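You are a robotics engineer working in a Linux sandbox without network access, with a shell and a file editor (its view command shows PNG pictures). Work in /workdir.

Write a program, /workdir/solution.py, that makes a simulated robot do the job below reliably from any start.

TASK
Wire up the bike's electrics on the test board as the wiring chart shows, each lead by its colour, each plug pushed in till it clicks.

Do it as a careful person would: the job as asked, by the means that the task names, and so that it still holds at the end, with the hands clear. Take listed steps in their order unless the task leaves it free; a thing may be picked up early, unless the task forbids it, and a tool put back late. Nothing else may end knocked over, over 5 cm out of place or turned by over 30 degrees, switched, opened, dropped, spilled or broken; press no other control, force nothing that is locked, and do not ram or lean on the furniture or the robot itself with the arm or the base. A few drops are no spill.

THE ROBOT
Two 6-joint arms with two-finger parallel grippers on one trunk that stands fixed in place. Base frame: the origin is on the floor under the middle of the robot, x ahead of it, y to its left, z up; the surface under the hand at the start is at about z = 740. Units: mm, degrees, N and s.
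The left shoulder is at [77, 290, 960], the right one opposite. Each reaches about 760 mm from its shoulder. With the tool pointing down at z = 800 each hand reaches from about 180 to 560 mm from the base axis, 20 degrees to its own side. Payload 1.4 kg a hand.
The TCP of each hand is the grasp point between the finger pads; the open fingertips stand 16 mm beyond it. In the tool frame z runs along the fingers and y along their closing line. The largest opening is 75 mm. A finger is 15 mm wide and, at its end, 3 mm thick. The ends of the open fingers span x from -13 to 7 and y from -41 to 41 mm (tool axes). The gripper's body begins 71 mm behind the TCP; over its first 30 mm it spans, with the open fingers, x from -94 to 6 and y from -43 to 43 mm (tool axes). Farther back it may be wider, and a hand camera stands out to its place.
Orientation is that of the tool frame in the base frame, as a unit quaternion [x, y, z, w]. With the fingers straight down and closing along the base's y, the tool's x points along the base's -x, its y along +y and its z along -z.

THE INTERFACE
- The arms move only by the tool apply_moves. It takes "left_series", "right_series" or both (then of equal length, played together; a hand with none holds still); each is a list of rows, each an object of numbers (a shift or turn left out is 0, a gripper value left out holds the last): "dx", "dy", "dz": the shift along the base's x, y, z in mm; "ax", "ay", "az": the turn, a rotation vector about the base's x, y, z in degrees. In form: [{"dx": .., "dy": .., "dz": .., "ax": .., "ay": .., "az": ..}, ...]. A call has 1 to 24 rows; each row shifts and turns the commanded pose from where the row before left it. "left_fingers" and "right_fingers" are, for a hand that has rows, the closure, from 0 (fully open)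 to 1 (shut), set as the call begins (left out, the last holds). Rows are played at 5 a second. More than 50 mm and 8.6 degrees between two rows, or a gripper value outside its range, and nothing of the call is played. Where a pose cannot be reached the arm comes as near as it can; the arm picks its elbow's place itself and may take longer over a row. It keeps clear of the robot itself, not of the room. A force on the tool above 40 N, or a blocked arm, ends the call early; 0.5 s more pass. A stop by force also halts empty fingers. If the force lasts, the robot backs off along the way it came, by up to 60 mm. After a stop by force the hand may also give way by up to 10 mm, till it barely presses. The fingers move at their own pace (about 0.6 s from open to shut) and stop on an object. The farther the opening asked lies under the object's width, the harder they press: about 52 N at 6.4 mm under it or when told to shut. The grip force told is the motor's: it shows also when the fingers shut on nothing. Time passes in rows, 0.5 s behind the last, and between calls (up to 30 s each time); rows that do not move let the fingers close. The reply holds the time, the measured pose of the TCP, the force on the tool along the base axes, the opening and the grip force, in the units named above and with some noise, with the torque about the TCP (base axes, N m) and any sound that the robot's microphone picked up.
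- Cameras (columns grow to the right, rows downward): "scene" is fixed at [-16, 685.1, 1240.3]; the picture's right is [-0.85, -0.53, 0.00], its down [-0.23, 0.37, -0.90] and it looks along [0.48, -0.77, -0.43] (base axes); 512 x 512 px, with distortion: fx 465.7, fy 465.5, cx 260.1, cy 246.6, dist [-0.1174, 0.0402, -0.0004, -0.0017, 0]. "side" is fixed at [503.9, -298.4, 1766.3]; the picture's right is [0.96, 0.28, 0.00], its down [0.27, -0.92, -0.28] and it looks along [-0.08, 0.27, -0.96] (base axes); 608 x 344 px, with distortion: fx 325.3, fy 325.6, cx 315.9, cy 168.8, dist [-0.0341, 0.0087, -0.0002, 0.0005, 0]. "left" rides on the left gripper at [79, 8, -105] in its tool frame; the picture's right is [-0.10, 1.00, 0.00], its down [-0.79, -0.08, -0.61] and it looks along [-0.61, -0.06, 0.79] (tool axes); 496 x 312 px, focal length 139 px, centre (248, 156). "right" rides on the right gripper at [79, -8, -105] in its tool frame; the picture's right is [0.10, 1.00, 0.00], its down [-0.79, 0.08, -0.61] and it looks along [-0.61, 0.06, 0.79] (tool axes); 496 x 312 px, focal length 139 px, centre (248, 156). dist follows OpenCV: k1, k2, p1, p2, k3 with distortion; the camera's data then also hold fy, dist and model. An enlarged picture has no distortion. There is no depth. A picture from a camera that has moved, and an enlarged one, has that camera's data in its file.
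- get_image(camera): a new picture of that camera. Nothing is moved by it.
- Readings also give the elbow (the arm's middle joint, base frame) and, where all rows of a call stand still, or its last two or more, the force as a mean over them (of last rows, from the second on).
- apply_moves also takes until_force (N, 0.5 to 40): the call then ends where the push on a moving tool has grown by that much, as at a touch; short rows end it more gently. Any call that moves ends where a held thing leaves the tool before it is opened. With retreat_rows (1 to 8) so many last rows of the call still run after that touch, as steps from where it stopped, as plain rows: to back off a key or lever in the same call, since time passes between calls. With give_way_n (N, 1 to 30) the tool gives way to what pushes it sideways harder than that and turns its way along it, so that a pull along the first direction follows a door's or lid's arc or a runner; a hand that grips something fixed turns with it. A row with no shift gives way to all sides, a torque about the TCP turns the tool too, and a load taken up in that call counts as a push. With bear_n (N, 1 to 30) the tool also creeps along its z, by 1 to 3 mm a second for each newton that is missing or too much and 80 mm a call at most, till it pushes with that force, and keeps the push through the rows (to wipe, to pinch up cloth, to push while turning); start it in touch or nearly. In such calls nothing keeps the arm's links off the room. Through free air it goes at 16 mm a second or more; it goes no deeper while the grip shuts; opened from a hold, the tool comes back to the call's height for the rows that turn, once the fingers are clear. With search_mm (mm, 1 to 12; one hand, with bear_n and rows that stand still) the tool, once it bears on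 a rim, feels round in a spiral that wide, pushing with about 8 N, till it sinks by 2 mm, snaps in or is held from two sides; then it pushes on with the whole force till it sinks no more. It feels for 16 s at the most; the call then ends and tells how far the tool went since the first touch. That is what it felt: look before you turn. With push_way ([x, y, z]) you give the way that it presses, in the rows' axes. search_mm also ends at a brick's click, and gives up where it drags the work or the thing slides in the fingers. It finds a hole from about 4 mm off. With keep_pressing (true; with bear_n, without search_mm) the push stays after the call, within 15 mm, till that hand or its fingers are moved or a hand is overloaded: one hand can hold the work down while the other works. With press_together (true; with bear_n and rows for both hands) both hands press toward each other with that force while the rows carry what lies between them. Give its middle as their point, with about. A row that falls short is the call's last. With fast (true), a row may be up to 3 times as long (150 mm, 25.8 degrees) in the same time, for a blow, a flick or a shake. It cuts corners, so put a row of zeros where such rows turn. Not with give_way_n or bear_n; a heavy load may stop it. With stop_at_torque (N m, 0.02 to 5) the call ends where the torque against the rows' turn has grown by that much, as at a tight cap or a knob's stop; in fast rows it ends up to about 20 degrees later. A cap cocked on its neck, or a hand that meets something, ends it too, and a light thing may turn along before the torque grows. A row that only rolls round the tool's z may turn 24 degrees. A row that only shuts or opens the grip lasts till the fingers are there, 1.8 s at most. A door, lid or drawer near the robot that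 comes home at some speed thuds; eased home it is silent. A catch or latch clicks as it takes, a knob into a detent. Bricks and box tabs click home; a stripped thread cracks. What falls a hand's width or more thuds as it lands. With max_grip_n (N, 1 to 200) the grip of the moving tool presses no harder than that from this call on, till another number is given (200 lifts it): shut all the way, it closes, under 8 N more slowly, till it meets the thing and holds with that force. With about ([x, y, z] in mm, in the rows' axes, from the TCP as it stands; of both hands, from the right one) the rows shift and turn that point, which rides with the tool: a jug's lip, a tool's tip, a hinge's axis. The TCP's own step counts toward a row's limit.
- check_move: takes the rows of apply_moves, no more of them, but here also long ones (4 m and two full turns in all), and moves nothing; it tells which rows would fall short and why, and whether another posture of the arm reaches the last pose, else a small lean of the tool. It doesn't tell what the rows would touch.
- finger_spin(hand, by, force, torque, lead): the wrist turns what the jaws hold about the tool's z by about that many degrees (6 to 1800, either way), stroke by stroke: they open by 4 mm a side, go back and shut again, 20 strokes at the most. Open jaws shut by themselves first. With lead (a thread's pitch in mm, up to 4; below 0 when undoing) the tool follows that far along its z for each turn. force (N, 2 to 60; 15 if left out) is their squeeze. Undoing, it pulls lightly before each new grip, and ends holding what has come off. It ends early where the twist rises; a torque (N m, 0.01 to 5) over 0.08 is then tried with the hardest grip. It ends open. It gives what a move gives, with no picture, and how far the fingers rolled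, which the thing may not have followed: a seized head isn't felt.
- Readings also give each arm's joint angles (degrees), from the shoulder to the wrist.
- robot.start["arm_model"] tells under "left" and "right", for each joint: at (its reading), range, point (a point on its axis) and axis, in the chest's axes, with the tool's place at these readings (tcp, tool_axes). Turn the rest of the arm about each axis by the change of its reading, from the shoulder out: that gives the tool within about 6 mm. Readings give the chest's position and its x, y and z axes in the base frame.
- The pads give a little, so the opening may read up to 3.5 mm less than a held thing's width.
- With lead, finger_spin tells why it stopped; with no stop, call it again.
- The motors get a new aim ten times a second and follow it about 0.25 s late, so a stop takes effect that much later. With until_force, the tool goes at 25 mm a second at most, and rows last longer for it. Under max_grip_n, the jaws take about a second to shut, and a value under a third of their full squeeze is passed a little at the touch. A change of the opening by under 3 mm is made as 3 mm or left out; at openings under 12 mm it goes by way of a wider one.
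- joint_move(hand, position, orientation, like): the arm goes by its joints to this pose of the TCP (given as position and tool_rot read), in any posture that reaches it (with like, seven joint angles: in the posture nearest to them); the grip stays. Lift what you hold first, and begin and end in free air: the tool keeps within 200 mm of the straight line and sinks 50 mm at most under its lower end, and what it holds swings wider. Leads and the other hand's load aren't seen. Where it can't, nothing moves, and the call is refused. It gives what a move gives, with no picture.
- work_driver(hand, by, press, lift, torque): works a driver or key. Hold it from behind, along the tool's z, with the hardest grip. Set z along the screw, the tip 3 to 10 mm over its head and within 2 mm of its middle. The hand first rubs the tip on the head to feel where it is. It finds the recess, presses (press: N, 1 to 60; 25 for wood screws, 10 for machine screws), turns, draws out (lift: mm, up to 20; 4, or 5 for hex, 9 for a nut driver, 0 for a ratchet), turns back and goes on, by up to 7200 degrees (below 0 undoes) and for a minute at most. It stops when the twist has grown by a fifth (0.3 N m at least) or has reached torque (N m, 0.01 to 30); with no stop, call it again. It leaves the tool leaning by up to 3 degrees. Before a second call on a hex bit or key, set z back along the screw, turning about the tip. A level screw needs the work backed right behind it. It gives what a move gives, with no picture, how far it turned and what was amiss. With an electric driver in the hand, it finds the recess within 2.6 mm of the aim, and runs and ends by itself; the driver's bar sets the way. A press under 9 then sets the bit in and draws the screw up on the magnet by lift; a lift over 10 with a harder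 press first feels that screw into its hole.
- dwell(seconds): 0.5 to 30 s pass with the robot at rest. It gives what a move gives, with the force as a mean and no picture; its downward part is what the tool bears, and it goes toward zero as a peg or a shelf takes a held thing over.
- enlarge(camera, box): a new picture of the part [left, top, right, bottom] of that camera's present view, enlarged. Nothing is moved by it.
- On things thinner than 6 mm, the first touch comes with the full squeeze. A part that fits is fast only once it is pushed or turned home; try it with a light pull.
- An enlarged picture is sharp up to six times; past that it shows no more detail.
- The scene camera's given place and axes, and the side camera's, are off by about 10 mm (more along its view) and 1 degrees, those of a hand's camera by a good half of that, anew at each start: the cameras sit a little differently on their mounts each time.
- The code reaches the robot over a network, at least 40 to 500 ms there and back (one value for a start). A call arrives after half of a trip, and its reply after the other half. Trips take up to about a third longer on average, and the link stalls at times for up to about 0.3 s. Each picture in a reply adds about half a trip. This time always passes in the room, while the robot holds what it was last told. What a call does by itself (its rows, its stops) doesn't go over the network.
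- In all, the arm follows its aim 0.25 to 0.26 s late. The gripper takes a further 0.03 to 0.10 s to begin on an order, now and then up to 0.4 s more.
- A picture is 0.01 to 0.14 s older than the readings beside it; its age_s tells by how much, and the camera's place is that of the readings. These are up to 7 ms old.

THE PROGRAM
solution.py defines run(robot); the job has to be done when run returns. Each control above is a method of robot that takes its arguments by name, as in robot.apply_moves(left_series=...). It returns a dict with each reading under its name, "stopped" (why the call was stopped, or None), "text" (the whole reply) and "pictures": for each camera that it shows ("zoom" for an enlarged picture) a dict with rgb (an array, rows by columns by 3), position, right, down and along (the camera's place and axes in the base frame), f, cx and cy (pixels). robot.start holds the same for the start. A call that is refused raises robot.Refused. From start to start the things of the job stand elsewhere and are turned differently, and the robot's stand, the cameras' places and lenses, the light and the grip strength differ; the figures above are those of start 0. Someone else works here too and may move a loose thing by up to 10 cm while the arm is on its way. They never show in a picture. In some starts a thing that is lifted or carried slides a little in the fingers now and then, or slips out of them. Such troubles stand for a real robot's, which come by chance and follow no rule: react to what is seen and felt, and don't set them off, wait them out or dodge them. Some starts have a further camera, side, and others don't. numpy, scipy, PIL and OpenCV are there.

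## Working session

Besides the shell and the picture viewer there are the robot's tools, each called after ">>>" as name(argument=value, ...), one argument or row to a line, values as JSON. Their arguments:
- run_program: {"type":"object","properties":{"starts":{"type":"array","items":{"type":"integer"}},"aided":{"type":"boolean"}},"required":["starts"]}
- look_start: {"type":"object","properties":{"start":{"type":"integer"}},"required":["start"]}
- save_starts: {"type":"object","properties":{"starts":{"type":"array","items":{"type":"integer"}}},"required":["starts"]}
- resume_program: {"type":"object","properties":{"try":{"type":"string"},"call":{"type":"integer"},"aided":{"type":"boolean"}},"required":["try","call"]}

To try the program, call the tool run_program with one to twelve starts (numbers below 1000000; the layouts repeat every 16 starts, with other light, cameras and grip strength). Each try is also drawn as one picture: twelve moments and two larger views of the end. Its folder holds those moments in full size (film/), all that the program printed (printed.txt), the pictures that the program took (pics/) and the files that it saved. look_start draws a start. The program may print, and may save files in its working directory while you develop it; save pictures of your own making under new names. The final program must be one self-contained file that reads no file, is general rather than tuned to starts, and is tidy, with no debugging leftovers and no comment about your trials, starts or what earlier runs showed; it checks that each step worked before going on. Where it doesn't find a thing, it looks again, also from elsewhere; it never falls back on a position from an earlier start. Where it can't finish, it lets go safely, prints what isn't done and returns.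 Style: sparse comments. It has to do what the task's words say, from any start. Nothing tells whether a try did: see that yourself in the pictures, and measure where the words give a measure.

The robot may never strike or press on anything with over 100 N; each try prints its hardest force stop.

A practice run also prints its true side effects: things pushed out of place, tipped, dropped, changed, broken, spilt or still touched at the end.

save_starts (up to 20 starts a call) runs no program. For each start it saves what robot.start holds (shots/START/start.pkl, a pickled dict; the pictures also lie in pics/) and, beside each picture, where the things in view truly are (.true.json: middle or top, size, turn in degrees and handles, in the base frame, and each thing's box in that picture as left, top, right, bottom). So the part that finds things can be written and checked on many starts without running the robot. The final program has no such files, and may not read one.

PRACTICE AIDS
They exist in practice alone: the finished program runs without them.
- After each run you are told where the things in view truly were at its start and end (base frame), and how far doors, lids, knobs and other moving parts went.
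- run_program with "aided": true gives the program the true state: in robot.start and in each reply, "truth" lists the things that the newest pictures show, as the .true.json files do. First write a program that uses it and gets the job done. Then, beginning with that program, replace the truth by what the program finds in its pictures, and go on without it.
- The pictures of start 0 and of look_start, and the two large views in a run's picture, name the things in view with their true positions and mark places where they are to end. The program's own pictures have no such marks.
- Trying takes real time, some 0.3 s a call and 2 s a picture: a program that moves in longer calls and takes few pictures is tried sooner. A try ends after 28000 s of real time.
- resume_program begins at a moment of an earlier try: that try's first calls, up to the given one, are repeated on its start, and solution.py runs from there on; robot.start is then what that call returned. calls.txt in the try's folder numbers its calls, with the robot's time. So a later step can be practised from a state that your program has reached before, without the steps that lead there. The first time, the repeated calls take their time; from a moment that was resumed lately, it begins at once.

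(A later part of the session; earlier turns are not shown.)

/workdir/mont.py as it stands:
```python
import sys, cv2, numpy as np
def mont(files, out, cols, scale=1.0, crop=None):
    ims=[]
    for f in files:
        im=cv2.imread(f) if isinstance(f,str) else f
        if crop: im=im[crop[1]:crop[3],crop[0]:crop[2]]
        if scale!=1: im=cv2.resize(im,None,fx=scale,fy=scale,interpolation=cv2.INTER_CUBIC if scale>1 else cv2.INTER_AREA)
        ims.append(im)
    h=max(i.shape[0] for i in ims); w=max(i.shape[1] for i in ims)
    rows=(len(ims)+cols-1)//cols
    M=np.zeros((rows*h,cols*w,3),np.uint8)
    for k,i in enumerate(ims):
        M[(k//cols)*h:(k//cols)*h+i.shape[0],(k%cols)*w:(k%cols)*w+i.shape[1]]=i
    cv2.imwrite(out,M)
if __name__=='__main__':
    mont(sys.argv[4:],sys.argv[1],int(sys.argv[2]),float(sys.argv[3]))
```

View /workdir/v/a.png

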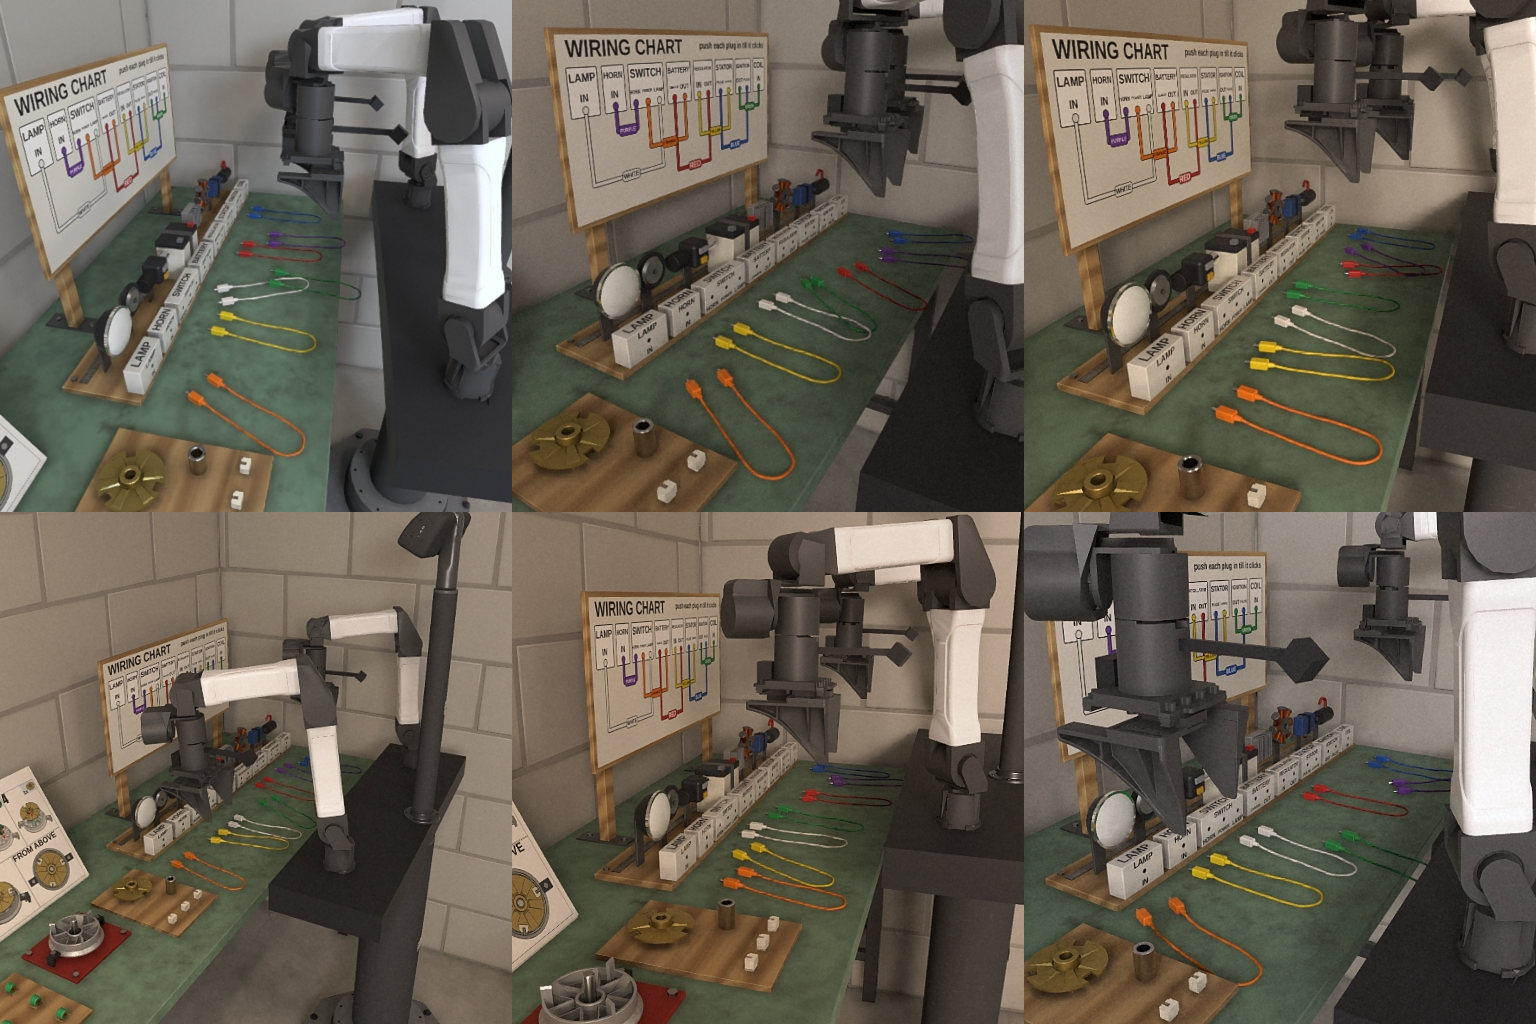

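```bash
cd /workdir; cat > solution.py <<'E'
import numpy as np, pickle
def run(robot):
    s=robot.start
    print([k for k in s]); print(dir(robot))
    print(s.get('truth'))
    r=robot.enlarge(camera='scene',box=[0,30,250,250]); print(r['text']); print({k:v for k,v in r['pictures']['zoom'].items() if k!='rgb'}, r['pictures']['zoom']['rgb'].shape)
    r=robot.enlarge(camera='scene',box=[60,270,260,400]); print(r['pictures']['zoom']['rgb'].shape)
    r=robot.enlarge(camera='scene',box=[160,355,230,405]); print(r['pictures']['zoom']['rgb'].shape)
    r=robot.apply_moves(left_series=[{'dz':-30,'dx':10}]*5,right_series=[{'dz':-30,'dx':10}]*5); print(r['text']); print(r.keys(), r['pictures'].keys())
    for c in ('left','right'):
        r=robot.get_image(camera=c); print(r['text'])
        r=robot.enlarge(camera=c,box=[148,60,348,220]); print({k:v for k,v in r['pictures']['zoom'].items() if k!='rgb'}, r['pictures']['zoom']['rgb'].shape)
    r=robot.apply_moves(left_series=[{'dz':0,'dx':-10,'ay':-6}]*5,right_series=[{'dz':0,'dx':-10,'ay':-6}]*5); print(r['text'])
    for c in ('left','right'):
        r=robot.get_image(camera=c)
        r=robot.enlarge(camera=c,box=[148,0,348,160])
    print(r.get('truth'))
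E
```

```text
(no output)
```

>>> run_program(
  starts=[0],
  aided=true,
)

```text
start 0: the program ran to its end; ended at 4 s after 13 calls; force stops 0; side effects: none; picture: runs/002_start0/film.png
truly, at the start (base frame, mm): white lead middle [337.0, 112.0, 742.0]; white plug middle [452.0, 122.0, 746.0], turned -103.0 degrees; white plug middle [441.0, 75.0, 746.0], turned -103.0 degrees; purple lead middle [289.0, -199.0, 742.0]; purple plug middle [393.0, -244.0, 746.0], turned -128.0 degrees; purple plug middle [363.0, -283.0, 746.0], turned -120.0 degrees; orange lead middle [279.0, 268.0, 743.0]; orange plug middle [389.0, 295.0, 746.0], turned -87.0 degrees; orange plug middle [384.0, 278.0, 746.0], turned -71.0 degrees; red lead middle [257.0, -178.0, 744.0]; red plug middle [359.0, -145.0, 746.0], turned -92.0 degrees; red plug middle [374.0, -199.0, 747.0], turned -90.0 degrees; yellow lead middle [266.0, 199.0, 742.0]; yellow plug middle [378.0, 189.0, 746.0], turned -104.0 degrees; yellow plug middle [364.0, 143.0, 746.0], turned -109.0 degrees; blue lead middle [333.0, -325.0, 742.0]
truly, at the end (base frame, mm): white lead middle [337.0, 112.0, 742.0]; white plug middle [452.0, 122.0, 746.0], turned -103.0 degrees; white plug middle [441.0, 75.0, 746.0], turned -103.0 degrees; purple lead middle [289.0, -199.0, 742.0]; purple plug middle [393.0, -244.0, 746.0], turned -128.0 degrees; purple plug middle [363.0, -283.0, 746.0], turned -120.0 degrees; orange lead middle [279.0, 268.0, 743.0]; orange plug middle [389.0, 295.0, 746.0], turned -87.0 degrees; orange plug middle [384.0, 278.0, 746.0], turned -71.0 degrees; red lead middle [257.0, -178.0, 744.0]; red plug middle [359.0, -145.0, 746.0], turned -92.0 degrees;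 red plug middle [374.0, -199.0, 747.0], turned -90.0 degrees; yellow lead middle [266.0, 199.0, 742.0]; yellow plug middle [378.0, 189.0, 746.0], turned -104.0 degrees; yellow plug middle [364.0, 143.0, 746.0], turned -109.0 degrees; blue lead middle [333.0, -325.0, 742.0]
ame': 'white lead', 'centre': [337.0, 112.0, 742.0], 'corners': [[260.0, 105.0, 742.0], [421.0, 80.0, 746.0], [432.0, 126.0, 746.0], [263.0, 134.0, 742.0]], 'top_z': 746.0}, {'name': 'white plug', 'centre': [452.0, 122.0, 746.0], 'size': [13.0, 13.0, 45.0], 'yaw': -103.0, 'tilt': 90, 'foot_top_z': [740.0, 753.0]}, {'name': 'white plug', 'centre': [441.0, 75.0, 746.0], 'size': [13.0, 13.0, 45.0], 'yaw': -103.0, 'tilt': 90, 'foot_top_z': [740.0, 753.0]}, {'name': 'purple lead', 'centre': [289.0, -199.0, 742.0], 'corners': [[224.0, -174.0, 742.0], [346.0, -273.0, 746.0], [377.0, -231.0, 746.0], [244.0, -142.0, 742.0]], 'top_z': 746.0}, {'name': 'purple plug', 'centre': [393.0, -244.0, 746.0], 'size': [13.0, 13.0, 45.0], 'yaw': -128.0, 'tilt': 90, 'foot_top_z': [740.0, 753.0]}, {'name': 'purple plug', 'centre': [363.0, -283.0, 746.0], 'size': [13.0, 13.0, 45.0], 'yaw': -120.0, 'tilt': 90, 'foot_top_z': [740.0, 753.0]}, {'name': 'orange lead', 'centre': [279.0, 268.0, 743.0], 'corners': [[209.0, 276.0, 743.0], [213.0, 238.0, 746.0], [365.0, 272.0, 746.0], [369.0, 294.0, 747.0]], 'top_z': 747.0}, {'name': 'orange plug', 'centre': [389.0, 295.0, 746.0], 'size': [13.0, 13.0, 45.0], 'yaw': -87.0, 'tilt': 90, 'foot_top_z': [740.0, 753.0]}, {'name': 'orange plug', 'centre': [384.0, 278.0, 746.0], 'size': [13.0, 13.0, 45.0], 'yaw': -71.0, 'tilt': 90, 'foot_top_z': [740.0, 753.0]}, {'name': 'red lead', 'centre': [257.0, -178.0, 744.0], 'corners': [[182.0, -172.0, 742.0], [184.0, -204.0, 742.0], [354.0, -199.0, 748.0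], [339.0, -144.0, 746.0]], 'top_z': 748.0}, {'name': 'red plug', 'centre': [359.0, -145.0, 746.0], 'size': [13.0, 13.0, 45.0], 'yaw': -92.0, 'tilt': 90, 'foot_top_z': [740.0, 753.0]}, {'name': 'red plug', 'centre': [374.0, -199.0, 747.0], 'size': [13.0, 13.0, 45.0], 'yaw': -90.0, 'tilt': 88, 'foot_top_z': [740.0, 754.0]}, {'name': 'yellow lead', 'centre': [266.0, 199.0, 742.0], 'corners': [[195.0, 205.0, 742.0], [345.0, 150.0, 746.0], [358.0, 194.0, 746.0], [208.0, 241.0, 742.0]], 'top_z': 746.0}, {'name': 'yellow plug', 'centre': [378.0, 189.0, 746.0], 'size': [13.0, 13.0, 45.0], 'yaw': -104.0, 'tilt': 90, 'foot_top_z': [740.0, 753.0]}, {'name': 'yellow plug', 'centre': [364.0, 143.0, 746.0], 'size': [13.0, 13.0, 45.0], 'yaw': -109.0, 'tilt': 90, 'foot_top_z': [740.0, 753.0]}, {'name': 'blue lead', 'centre': [333.0, -325.0, 742.0], 'corners': [[256.0, -322.0, 742.0], [261.0, -355.0, 742.0], [420.0, -333.0, 746.0], [422.0, -285.0, 746.0]], 'top_z': 746.0}]
```

```bash
cd /workdir; ls -R runs/002_start0 | head -80; cut -c1-600 runs/002_start0/printed.txt; cat runs/002_start0/calls.txt
```

```text
runs/002_start0:
calls.txt
film
film.png
pics
printed.txt
solution.py

runs/002_start0/film:
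00_0s.png
01_0s.png
02_0s.png
03_0s.png
04_0s.png
05_0s.png
06_4s.png
07_4s.png
08_4s.png
09_4s.png
10_4s.png
11_4s.png

runs/002_start0/pics:
000_left.json
000_left.png
000_right.json
000_right.png
000_scene.json
000_scene.png
000_side.json
000_side.png
001_zoom.json
001_zoom.png
002_zoom.json
002_zoom.png
003_zoom.json
003_zoom.png
005_left.json
005_left.png
006_zoom.json
006_zoom.png
007_right.json
007_right.png
008_zoom.json
008_zoom.png
010_left.json
010_left.png
011_zoom.json
011_zoom.png
012_right.json
012_right.png
013_zoom.json
013_zoom.png
['stopped', 'text', 't', 'left_position', 'left_tool_rot', 'left_force', 'left_wrist_torque', 'left_grip_width', 'left_gripper_force', 'left_joint angles', 'left_elbow', 'right_position', 'right_tool_rot', 'right_force', 'right_wrist_torque', 'right_grip_width', 'right_gripper_force', 'right_joint angles', 'right_elbow', 'chest position', 'chest axes', 'truth', 'pictures', 'arm_model']
['Refused', '__class__', '__delattr__', '__dict__', '__dir__', '__doc__', '__eq__', '__firstlineno__', '__format__', '__ge__', '__getattr__', '__getattribute__', '__getstate__', '__gt__', '__hash__', '__init__', '__init_subclass__', '__le__', '__lt__', '__module__', '__ne__', '__new__', '__reduce__', '__reduce_ex__', '__repr__', '__setattr__', '__sizeof__', '__static_attributes__', '__str__', '__subclasshook__', '__weakref__', '_answer', '_n', 'start']
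[{'name': 'white lead', 'centre': [337.0, 112.0, 742.0], 'corners': [[260.0, 105.0, 742.0], [421.0, 80.0, 746.0], [432.0, 126.0, 746.0], [263.0, 134.0, 742.0]], 'top_z': 746.0}, {'name': 'white plug', 'centre': [452.0, 122.0, 746.0], 'size': [13.0, 13.0, 45.0], 'yaw': -103.0, 'tilt': 90, 'foot_top_z': [740.0, 753.0]}, {'name': 'white plug', 'centre': [441.0, 75.0, 746.0], 'size': [13.0, 13.0, 45.0], 'yaw': -103.0, 'tilt': 90, 'foot_top_z': [740.0, 753.0]}, {'name': 'purple lead', 'centre': [289.0, -199.0, 742.0], 'corners': [[224.0, -174.0, 742.0], [346.0, -273.0, 746.0], [377.0, -231.0, 746.0
1.94 times; it has an f, cx and cy of its own
{'position': array([ -16. ,  685.1, 1240.3]), 'right': array([-0.8493, -0.528 ,  0.    ]), 'down': array([-0.227 ,  0.3651, -0.9029]), 'along': array([ 0.4767, -0.7668, -0.4299]), 'f': 903.4, 'cx': 531.5, 'cy': 474.2, 'age_s': 0.038} (512, 512, 3)
(512, 512, 3)
(512, 512, 3)
t: 1.9
left_position: [357.0, 134.5, 866.7]
left_tool_rot: [0.001, 1.0, -0.001, 0.006]
left_force: [-2.3, 0.1, 1.1]
left_wrist_torque: [0.04, 0.04, 0.03]
left_grip_width: 75.0
left_gripper_force: 0.0
left_joint angles: [26.0, 26.9, 0.0, 97.2, 55.2, 90.2, 25.9]
left_elbow: [185.1, 239.1, 1194.9]
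right_position: [353.0, -142.0, 864.7]
right_tool_rot: [-0.001, 1.0, 0.001, 0.007]
right_force: [0.1, 1.4, 2.3]
right_wrist_torque: [-0.05, 0.07, -0.03]
right_grip_width: 75.0
right_gripper_force: 0.1
right_joint angles: [25.3, 25.6, 0.0, 99.6, 54.0, 90.3, 25.1]
right_elbow: [180.9, -243.0, 1197.9]
left joints allow a turn about the tool's z of: [150.0, -90.0]
right joints allow a turn about the tool's z of: [90.0, -150.0]
chest position: [-0.1, -0.1, 960.0]
chest axes: [[1.0, 0.0, 0.0], [0.0, 1.0, 0.0], [0.0, 0.0, 1.0]]
dict_keys(['stopped', 'text', 't', 'left_position', 'left_tool_rot', 'left_force', 'left_wrist_torque', 'left_grip_width', 'left_gripper_force', 'left_joint angles', 'left_elbow', 'right_position', 'right_tool_rot', 'right_force', 'right_wrist_torque', 'right_grip_width', 'right_gripper_force', 'right_joint angles', 'right_elbow', "left joints allow a turn about the tool's z of", "right joints allow a turn about the tool's z of", 'chest position', 'chest axes', 'truth', 'pictures']) dict_keys([])
taken
{'position': array([277.4, 143.5, 970.1]), 'right': array([ 0.0984,  0.9952, -0.0011]), 'down': array([ 0.778 , -0.0762,  0.6235]), 'along': array([ 0.6205, -0.0622, -0.7818]), 'f': 270.7, 'cx': 248.0, 'cy': 187.2, 'age_s': 0.052} (312, 496, 3)
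taken
{'position': array([ 271.8, -150.7,  968.5]), 'right': array([-1.001e-01,  9.949e-01, -7.000e-04]), 'down': array([0.7775, 0.0787, 0.624 ]), 'along': array([ 0.621 ,  0.0619, -0.7814]), 'f': 270.7, 'cx': 248.0, 'cy': 187.2, 'age_s': 0.036} (312, 496, 3)
t: 3.9
left_position: [306.6, 136.8, 862.8]
left_tool_rot: [0.003, 0.967, 0.002, 0.256]
left_force: [4.1, -3.2, 0.8]
left_wrist_torque: [0.05, 0.1, -0.07]
left_grip_width: 75.0
left_gripper_force: 0.0
left_joint angles: [39.0, -1.7, 0.0, 135.7, 22.1, 108.2, 34.7]
left_elbow: [70.1, 292.0, 1224.2]
right_position: [303.5, -143.4, 862.1]
right_tool_rot: [-0.001, 0.966, 0.0, 0.259]
right_force: [3.9, 1.9, 0.1]
right_wrist_torque: [-0.03, 0.15, 0.09]
right_grip_width: 75.0
right_gripper_force: 0.1
right_joint angles: [38.3, -3.3, 0.0, 137.5, 21.4, 108.1, 34.3]
right_elbow: [64.0, -296.9, 1224.0]
left joints allow a turn about the tool's z of: [160.0, -80.0]
right joints allow a turn about the tool's z of: [80.0, -160.0]
chest position: [-0.1, -0.1, 960.0]
chest axes: [[1.0, 0.0, 0.0], [0.0, 1.0, 0.0], [0.0, 0.0, 1.0]]
[{'name': 'white lead', 'centre': [337.0, 112.0, 742.0], 'corners': [[260.0, 105.0, 742.0], [421.0, 80.0, 746.0], [432.0, 126.0, 746.0], [263.0, 134.0, 742.0]], 'top_z': 746.0}, {'name': 'white plug', 'centre': [452.0, 122.0, 746.0], 'size': [13.0, 13.0, 45.0], 'yaw': -103.0, 'tilt': 90, 'foot_top_z': [740.0, 753.0]}, {'name': 'white plug', 'centre': [441.0, 75.0, 746.0], 'size': [13.0, 13.0, 45.0], 'yaw': -103.0, 'tilt': 90, 'foot_top_z': [740.0, 753.0]}, {'name': 'purple lead', 'centre': [289.0, -199.0, 742.0], 'corners': [[224.0, -174.0, 742.0], [346.0, -273.0, 746.0], [377.0, -231.0, 746.0
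1 0.1 s enlarge
2 0.2 s enlarge
3 0.3 s enlarge
4 1.9 s apply_moves
5 2.0 s get_image
6 2.1 s enlarge
7 2.2 s get_image
8 2.3 s enlarge
9 3.9 s apply_moves
10 4.0 s get_image
11 4.1 s enlarge
12 4.2 s get_image
13 4.3 s enlarge
```

```bash
cd /workdir; P=runs/002_start0/pics; python3 mont.py v/a.png 3 1 $P/00{1,2,3}_zoom.png;  python3 mont.py v/b.png 2 1.5 $P/005_left.png $P/006_zoom.png $P/007_right.png $P/008_zoom.png $P/010_left.png $P/011_zoom.png
```

```text
(no output)
```

View /workdir/v/a.png

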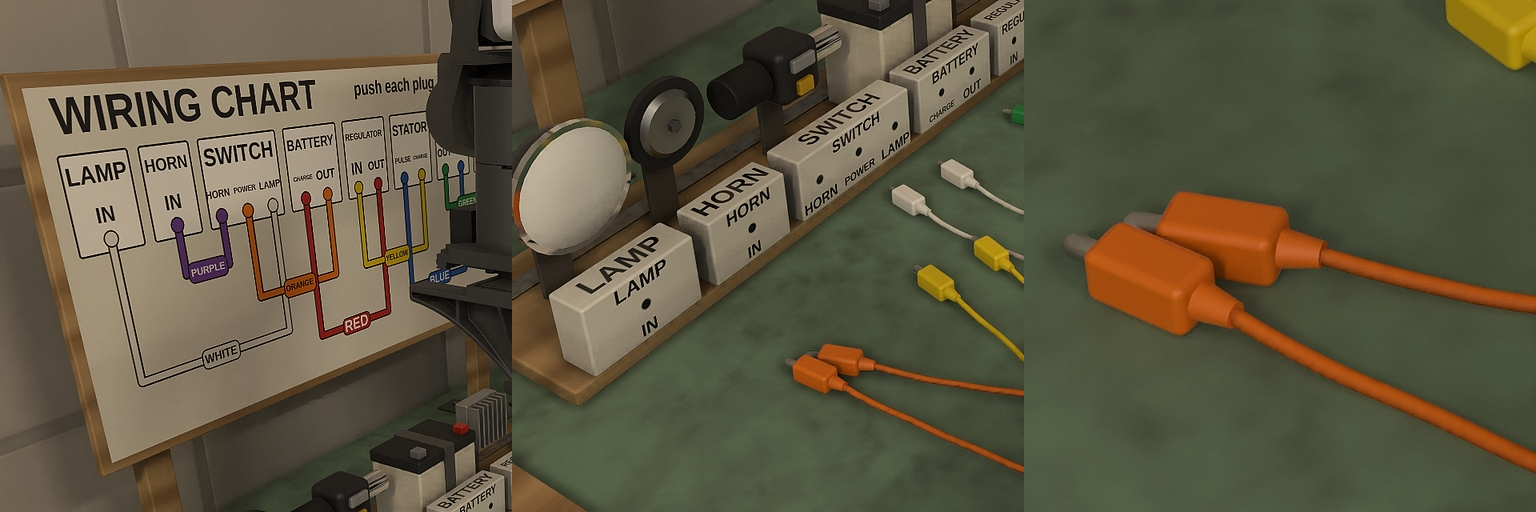

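View /workdir/v/b.png

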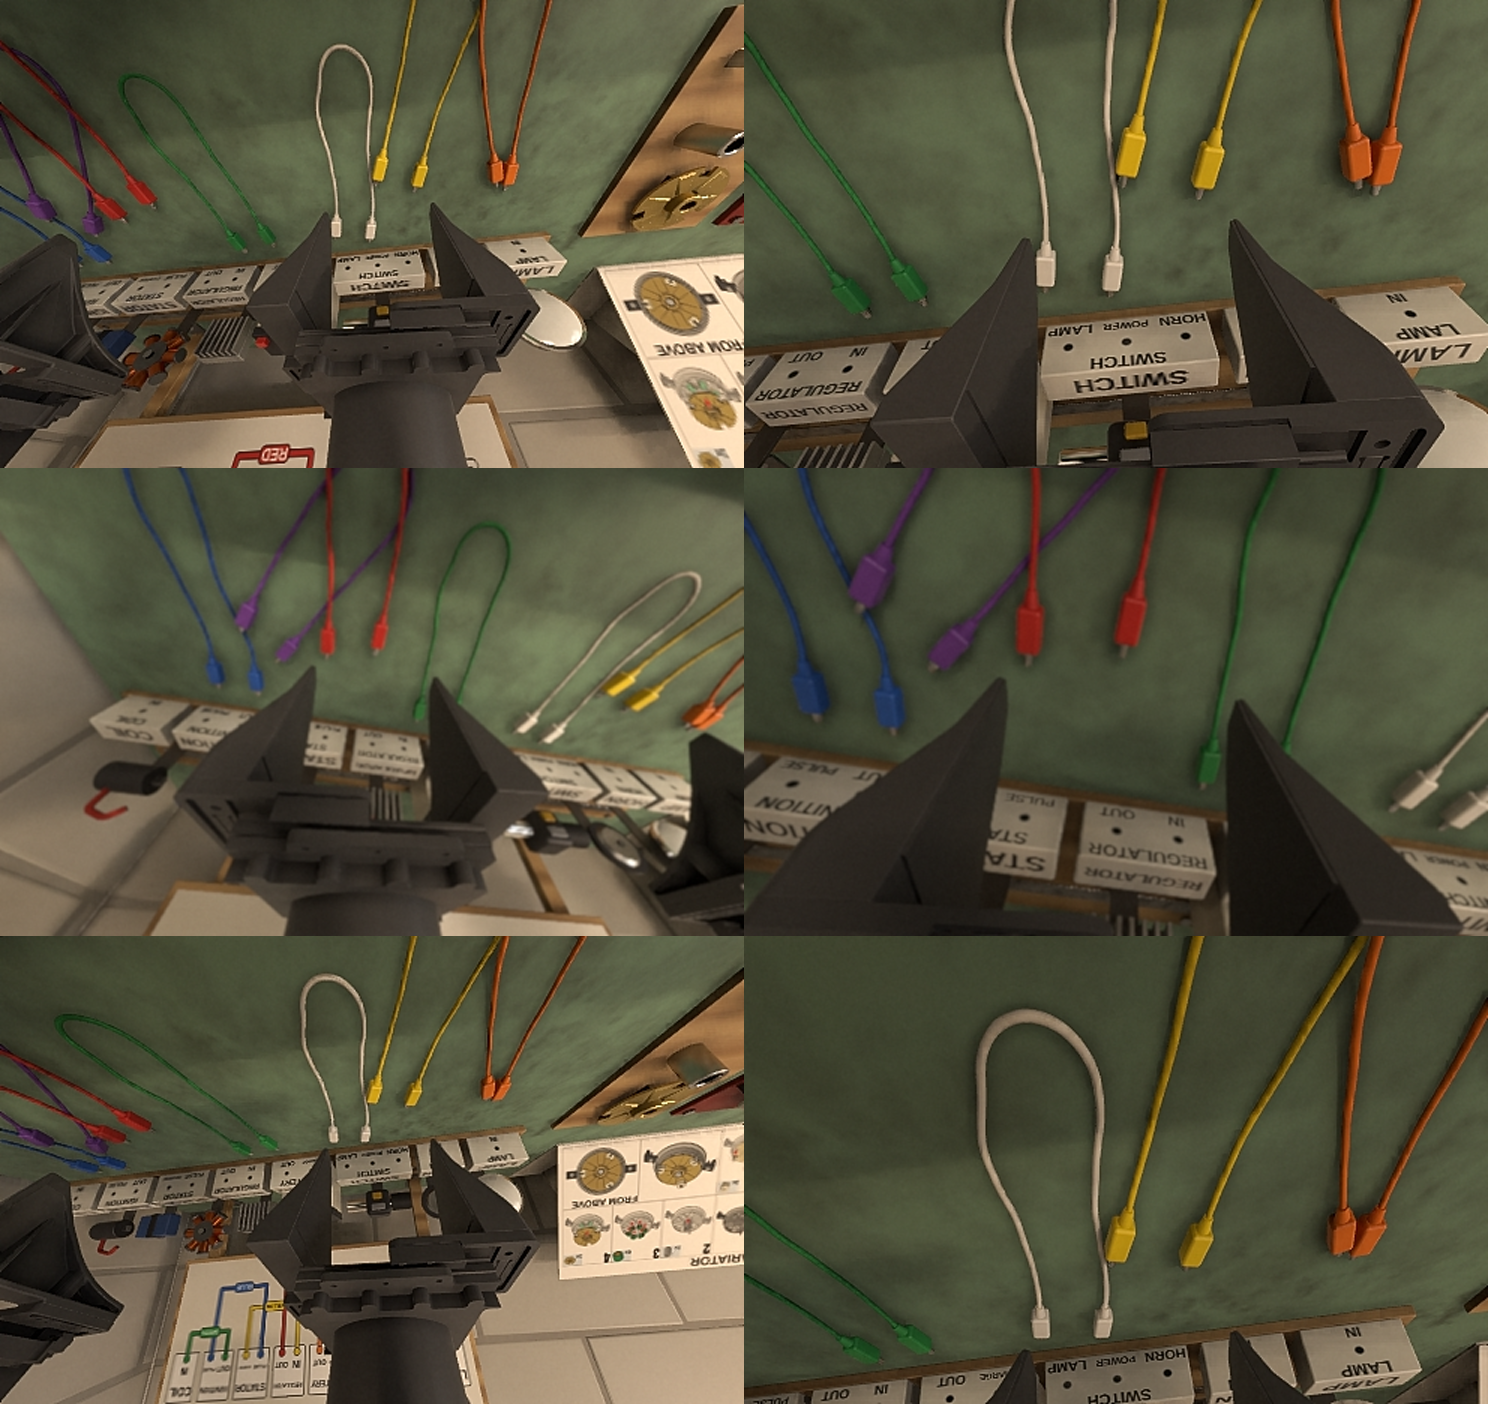

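```bash
cd /workdir; cat > solution.py <<'E'
import numpy as np, pickle
from scipy.spatial.transform import Rotation as R
def goto(robot,st,tg):
    n=1;D={}
    for h,(p,q) in tg.items():
        d=np.array(p)-st[h+'_position']; rv=np.degrees((q*R.from_quat(st[h+'_tool_rot']).inv()).as_rotvec())
        n=max(n,int(np.ceil(np.linalg.norm(d)/40)),int(np.ceil(np.linalg.norm(rv)/8))); D[h]=np.r_[d,rv]
    return robot.apply_moves(**{h+'_series':[dict(zip(('dx','dy','dz','ax','ay','az'),map(float,v/n)))]*n for h,v in D.items()})
def proj(c,P):
    d=np.array(P)-c['position']; z=d@c['along']
    return np.c_[d@c['right']/z*c['f']+c['cx'],d@c['down']/z*c['f']+c['cy']]
DOWN=R.from_quat([0,1,0,0])
def run(robot):
    s=robot.start
    q=R.from_euler('y',-20,degrees=True)*DOWN
    s=goto(robot,s,{'left':([300,170,870],q),'right':([300,-200,870],q)})
    print(s['text'])
    for c in ('left','right'):
        robot.get_image(camera=c)
        for b in ([60,90,210,190],[170,90,320,190],[290,90,440,190]): robot.enlarge(camera=c,box=b)
    r=robot.get_image(camera='scene')
    c=r['pictures']['scene']
    uv=proj(c,[[620,330,1200],[620,330,880],[620,-380,1200],[620,-380,880]])
    b=np.r_[uv.min(0)-20,uv.max(0)+20].clip(0,511)
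    robot.enlarge(camera='scene',box=[int(x) for x in b])
    q=R.from_euler('y',-75,degrees=True)*DOWN
    s=goto(robot,s,{'left':([380,170,1020],q),'right':([380,-200,1020],q)})
    print(s['text'])
    for c in ('left','right'):
        robot.get_image(camera=c)
    r=robot.get_image(camera='scene')
E
```

```text
(no output)
```

>>> run_program(
  starts=[0,1],
)

```text
start 0: the program ran to its end; ended at 5 s after 15 calls; force stops 0; side effects: none; picture: runs/003_start0/film.png
truly, at the start (base frame, mm): white lead middle [337.0, 112.0, 742.0]; white plug middle [452.0, 122.0, 746.0], turned -103.0 degrees; white plug middle [441.0, 75.0, 746.0], turned -103.0 degrees; purple lead middle [289.0, -199.0, 742.0]; purple plug middle [393.0, -244.0, 746.0], turned -128.0 degrees; purple plug middle [363.0, -283.0, 746.0], turned -120.0 degrees; orange lead middle [279.0, 268.0, 743.0]; orange plug middle [389.0, 295.0, 746.0], turned -87.0 degrees; orange plug middle [384.0, 278.0, 746.0], turned -71.0 degrees; red lead middle [257.0, -178.0, 744.0]; red plug middle [359.0, -145.0, 746.0], turned -92.0 degrees; red plug middle [374.0, -199.0, 747.0], turned -90.0 degrees; yellow lead middle [266.0, 199.0, 742.0]; yellow plug middle [378.0, 189.0, 746.0], turned -104.0 degrees; yellow plug middle [364.0, 143.0, 746.0], turned -109.0 degrees; blue lead middle [333.0, -325.0, 742.0]
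truly, at the end (base frame, mm): white lead middle [337.0, 112.0, 742.0]; white plug middle [452.0, 122.0, 746.0], turned -103.0 degrees; white plug middle [441.0, 75.0, 746.0], turned -103.0 degrees; purple lead middle [289.0, -199.0, 742.0]; purple plug middle [393.0, -244.0, 746.0], turned -128.0 degrees; purple plug middle [363.0, -283.0, 746.0], turned -120.0 degrees; orange lead middle [279.0, 268.0, 743.0]; orange plug middle [389.0, 295.0, 746.0], turned -87.0 degrees; orange plug middle [384.0, 278.0, 746.0], turned -71.0 degrees; red lead middle [257.0, -178.0, 744.0]; red plug middle [359.0, -145.0, 746.0], turned -92.0 degrees; red plug middle [374.0, -199.0, 747.0], turned -90.0 degrees; yellow lead middle [266.0, 199.0, 742.0]; yellow plug middle [378.0, 189.0, 746.0], turned -104.0 degrees; yellow plug middle [364.0, 143.0, 746.0], turned -109.0 degrees; blue lead middle [333.0, -325.0, 742.0]
t: 1.4
left_position: [300.7, 169.8, 870.3]
left_tool_rot: [-0.004, 0.985, 0.001, 0.171]
left_force: [3.3, -3.2, 0.2]
left_wrist_torque: [-0.02, 0.1, 0.05]
left_grip_width: 75.0
left_gripper_force: 0.0
left_joint angles: [30.0, -1.6, 0.0, 131.5, 32.9, 99.8, 29.0]
left_elbow: [71.1, 294.1, 1223.9]
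right_position: [300.6, -199.0, 869.7]
right_tool_rot: [0.0, 0.985, 0.001, 0.171]
right_force: [4.2, 3.5, 0.4]
right_wrist_torque: [0.04, 0.1, -0.03]
right_grip_width: 75.0
right_gripper_force: 0.1
right_joint angles: [24.0, -4.8, 0.0, 134.8, 31.8, 97.8, 22.8]
right_elbow: [57.9, -301.0, 1222.9]
left joints allow a turn about the tool's z of: [160.0, -90.0]
right joints allow a turn about the tool's z of: [100.0, -150.0]
chest position: [-0.1, -0.1, 960.0]
chest axes: [[1.0, 0.0, 0.0], [0.0, 1.0, 0.0], [0.0, 0.0, 1.0]]
t: 4.4
left_position: [381.0, 170.2, 1019.9]
left_tool_rot: [0.003, 0.794, 0.002, 0.608]
left_force: [0.5, -0.9, 3.2]
left_wrist_torque: [0.02, 0.13, -0.03]
left_grip_width: 75.0
left_gripper_force: 0.0
left_joint angles: [37.1, -26.5, 0.0, 145.6, -10.3, 125.6, 10.8]
left_elbow: [-17.9, 359.0, 1196.2]
right_position: [379.3, -200.5, 1020.1]
right_tool_rot: [0.0, 0.793, -0.001, 0.609]
right_force: [2.5, 2.4, 2.5]
right_wrist_torque: [0.01, 0.14, -0.01]
right_grip_width: 75.0
right_gripper_force: 0.1
right_joint angles: [30.4, -31.9, 0.0, 148.6, -9.4, 119.4, 8.6]
right_elbow: [-43.0, -359.9, 1184.0]
left joints allow a turn about the tool's z of: [130.0, -110.0]
right joints allow a turn about the tool's z of: [110.0, -130.0]
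chest position: [-0.1, -0.1, 960.0]
chest axes: [[1.0, 0.0, 0.0], [0.0, 1.0, 0.0], [0.0, 0.0, 1.0]]

start 1: the program ran to its end; ended at 11 s after 15 calls; force stops 0; side effects: none; picture: runs/003_start1/film.png
truly, at the start (base frame, mm): white lead middle [330.0, 78.0, 742.0]; white plug middle [443.0, 66.0, 746.0], turned -108.0 degrees; white plug middle [428.0, 20.0, 746.0], turned -108.0 degrees; purple lead middle [253.0, -332.0, 741.0]; purple plug middle [360.0, -289.0, 746.0], turned -78.0 degrees; purple plug middle [362.0, -333.0, 747.0], turned -75.0 degrees; orange lead middle [347.0, 297.0, 742.0]; orange plug middle [460.0, 296.0, 746.0], turned -103.0 degrees; orange plug middle [449.0, 249.0, 746.0], turned -103.0 degrees; red lead middle [285.0, -168.0, 743.0]; red plug middle [381.0, -159.0, 747.0], turned -111.0 degrees; red plug middle [406.0, -205.0, 746.0], turned -95.0 degrees; yellow lead middle [336.0, 180.0, 742.0]; yellow plug middle [447.0, 201.0, 746.0], turned -91.0 degrees; yellow plug middle [446.0, 153.0, 746.0], turned -91.0 degrees; blue lead middle [337.0, -384.0, 743.0]
truly, at the end (base frame, mm): white lead middle [330.0, 78.0, 742.0]; white plug middle [443.0, 66.0, 746.0], turned -108.0 degrees; white plug middle [428.0, 20.0, 746.0], turned -108.0 degrees; purple lead middle [253.0, -332.0, 741.0]; purple plug middle [360.0, -289.0, 746.0], turned -78.0 degrees; purple plug middle [362.0, -333.0, 747.0], turned -75.0 degrees; orange lead middle [347.0, 297.0, 742.0]; orange plug middle [460.0, 296.0, 746.0], turned -103.0 degrees; orange plug middle [449.0, 249.0, 746.0], turned -103.0 degrees; red lead middle [285.0, -168.0, 743.0]; red plug middle [381.0, -159.0, 747.0], turned -111.0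 degrees; red plug middle [406.0, -205.0, 746.0], turned -95.0 degrees; yellow lead middle [336.0, 180.0, 742.0]; yellow plug middle [447.0, 201.0, 746.0], turned -91.0 degrees; yellow plug middle [446.0, 153.0, 746.0], turned -91.0 degrees; blue lead middle [337.0, -384.0, 743.0]
t: 1.7
left_position: [297.9, 170.7, 870.7]
left_tool_rot: [0.0, 0.985, -0.001, 0.171]
left_force: [0.2, -1.7, 1.7]
left_wrist_torque: [0.0, 0.11, -0.03]
left_grip_width: 74.9
left_gripper_force: 0.1
left_joint angles: [30.1, -2.3, 0.0, 132.2, 32.9, 99.7, 28.6]
left_elbow: [68.2, 294.9, 1224.1]
right_position: [299.8, -197.7, 871.5]
right_tool_rot: [-0.001, 0.985, 0.002, 0.171]
right_force: [1.0, 2.4, 1.4]
right_wrist_torque: [0.02, 0.09, -0.04]
right_grip_width: 74.9
right_gripper_force: 0.0
right_joint angles: [24.4, -5.0, 0.0, 134.6, 32.3, 97.8, 23.0]
right_elbow: [57.0, -301.0, 1223.0]
left joints allow a turn about the tool's z of: [160.0, -90.0]
right joints allow a turn about the tool's z of: [100.0, -150.0]
chest position: [0.1, 0.0, 960.2]
chest axes: [[1.0, 0.0, 0.0], [0.0, 1.0, 0.0], [0.0, 0.0, 1.0]]
t: 9.5
left_position: [382.7, 168.5, 1016.9]
left_tool_rot: [0.002, 0.796, -0.001, 0.605]
left_force: [0.2, -0.4, -0.4]
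left_wrist_torque: [0.04, 0.09, 0.03]
left_grip_width: 74.9
left_gripper_force: 0.1
left_joint angles: [36.9, -25.7, 0.0, 145.6, -10.9, 125.1, 11.2]
left_elbow: [-15.0, 356.9, 1198.0]
right_position: [379.9, -202.1, 1015.4]
right_tool_rot: [0.002, 0.794, 0.0, 0.608]
right_force: [1.4, 0.0, 2.5]
right_wrist_torque: [0.02, 0.1, 0.03]
right_grip_width: 74.9
right_gripper_force: 0.1
right_joint angles: [29.9, -31.6, 0.0, 149.6, -10.8, 118.9, 8.7]
right_elbow: [-43.0, -359.0, 1185.0]
left joints allow a turn about the tool's z of: [130.0, -110.0]
right joints allow a turn about the tool's z of: [110.0, -130.0]
chest position: [0.1, 0.0, 960.2]
chest axes: [[1.0, 0.0, 0.0], [0.0, 1.0, 0.0], [0.0, 0.0, 1.0]]
```

```bash
cd /workdir; P=runs/003_start1/pics; ls $P | grep png | tr '\n' ' '; python3 mont.py v/a.png 3 1 $(ls $P/*.png | grep -v 000_)
```

```text
000_left.png 000_right.png 000_scene.png 000_side.png 002_left.png 003_zoom.png 004_zoom.png 005_zoom.png 006_right.png 007_zoom.png 008_zoom.png 010_zoom.png 011_scene.png 012_zoom.png 014_left.png 015_right.png 016_scene.png 
```

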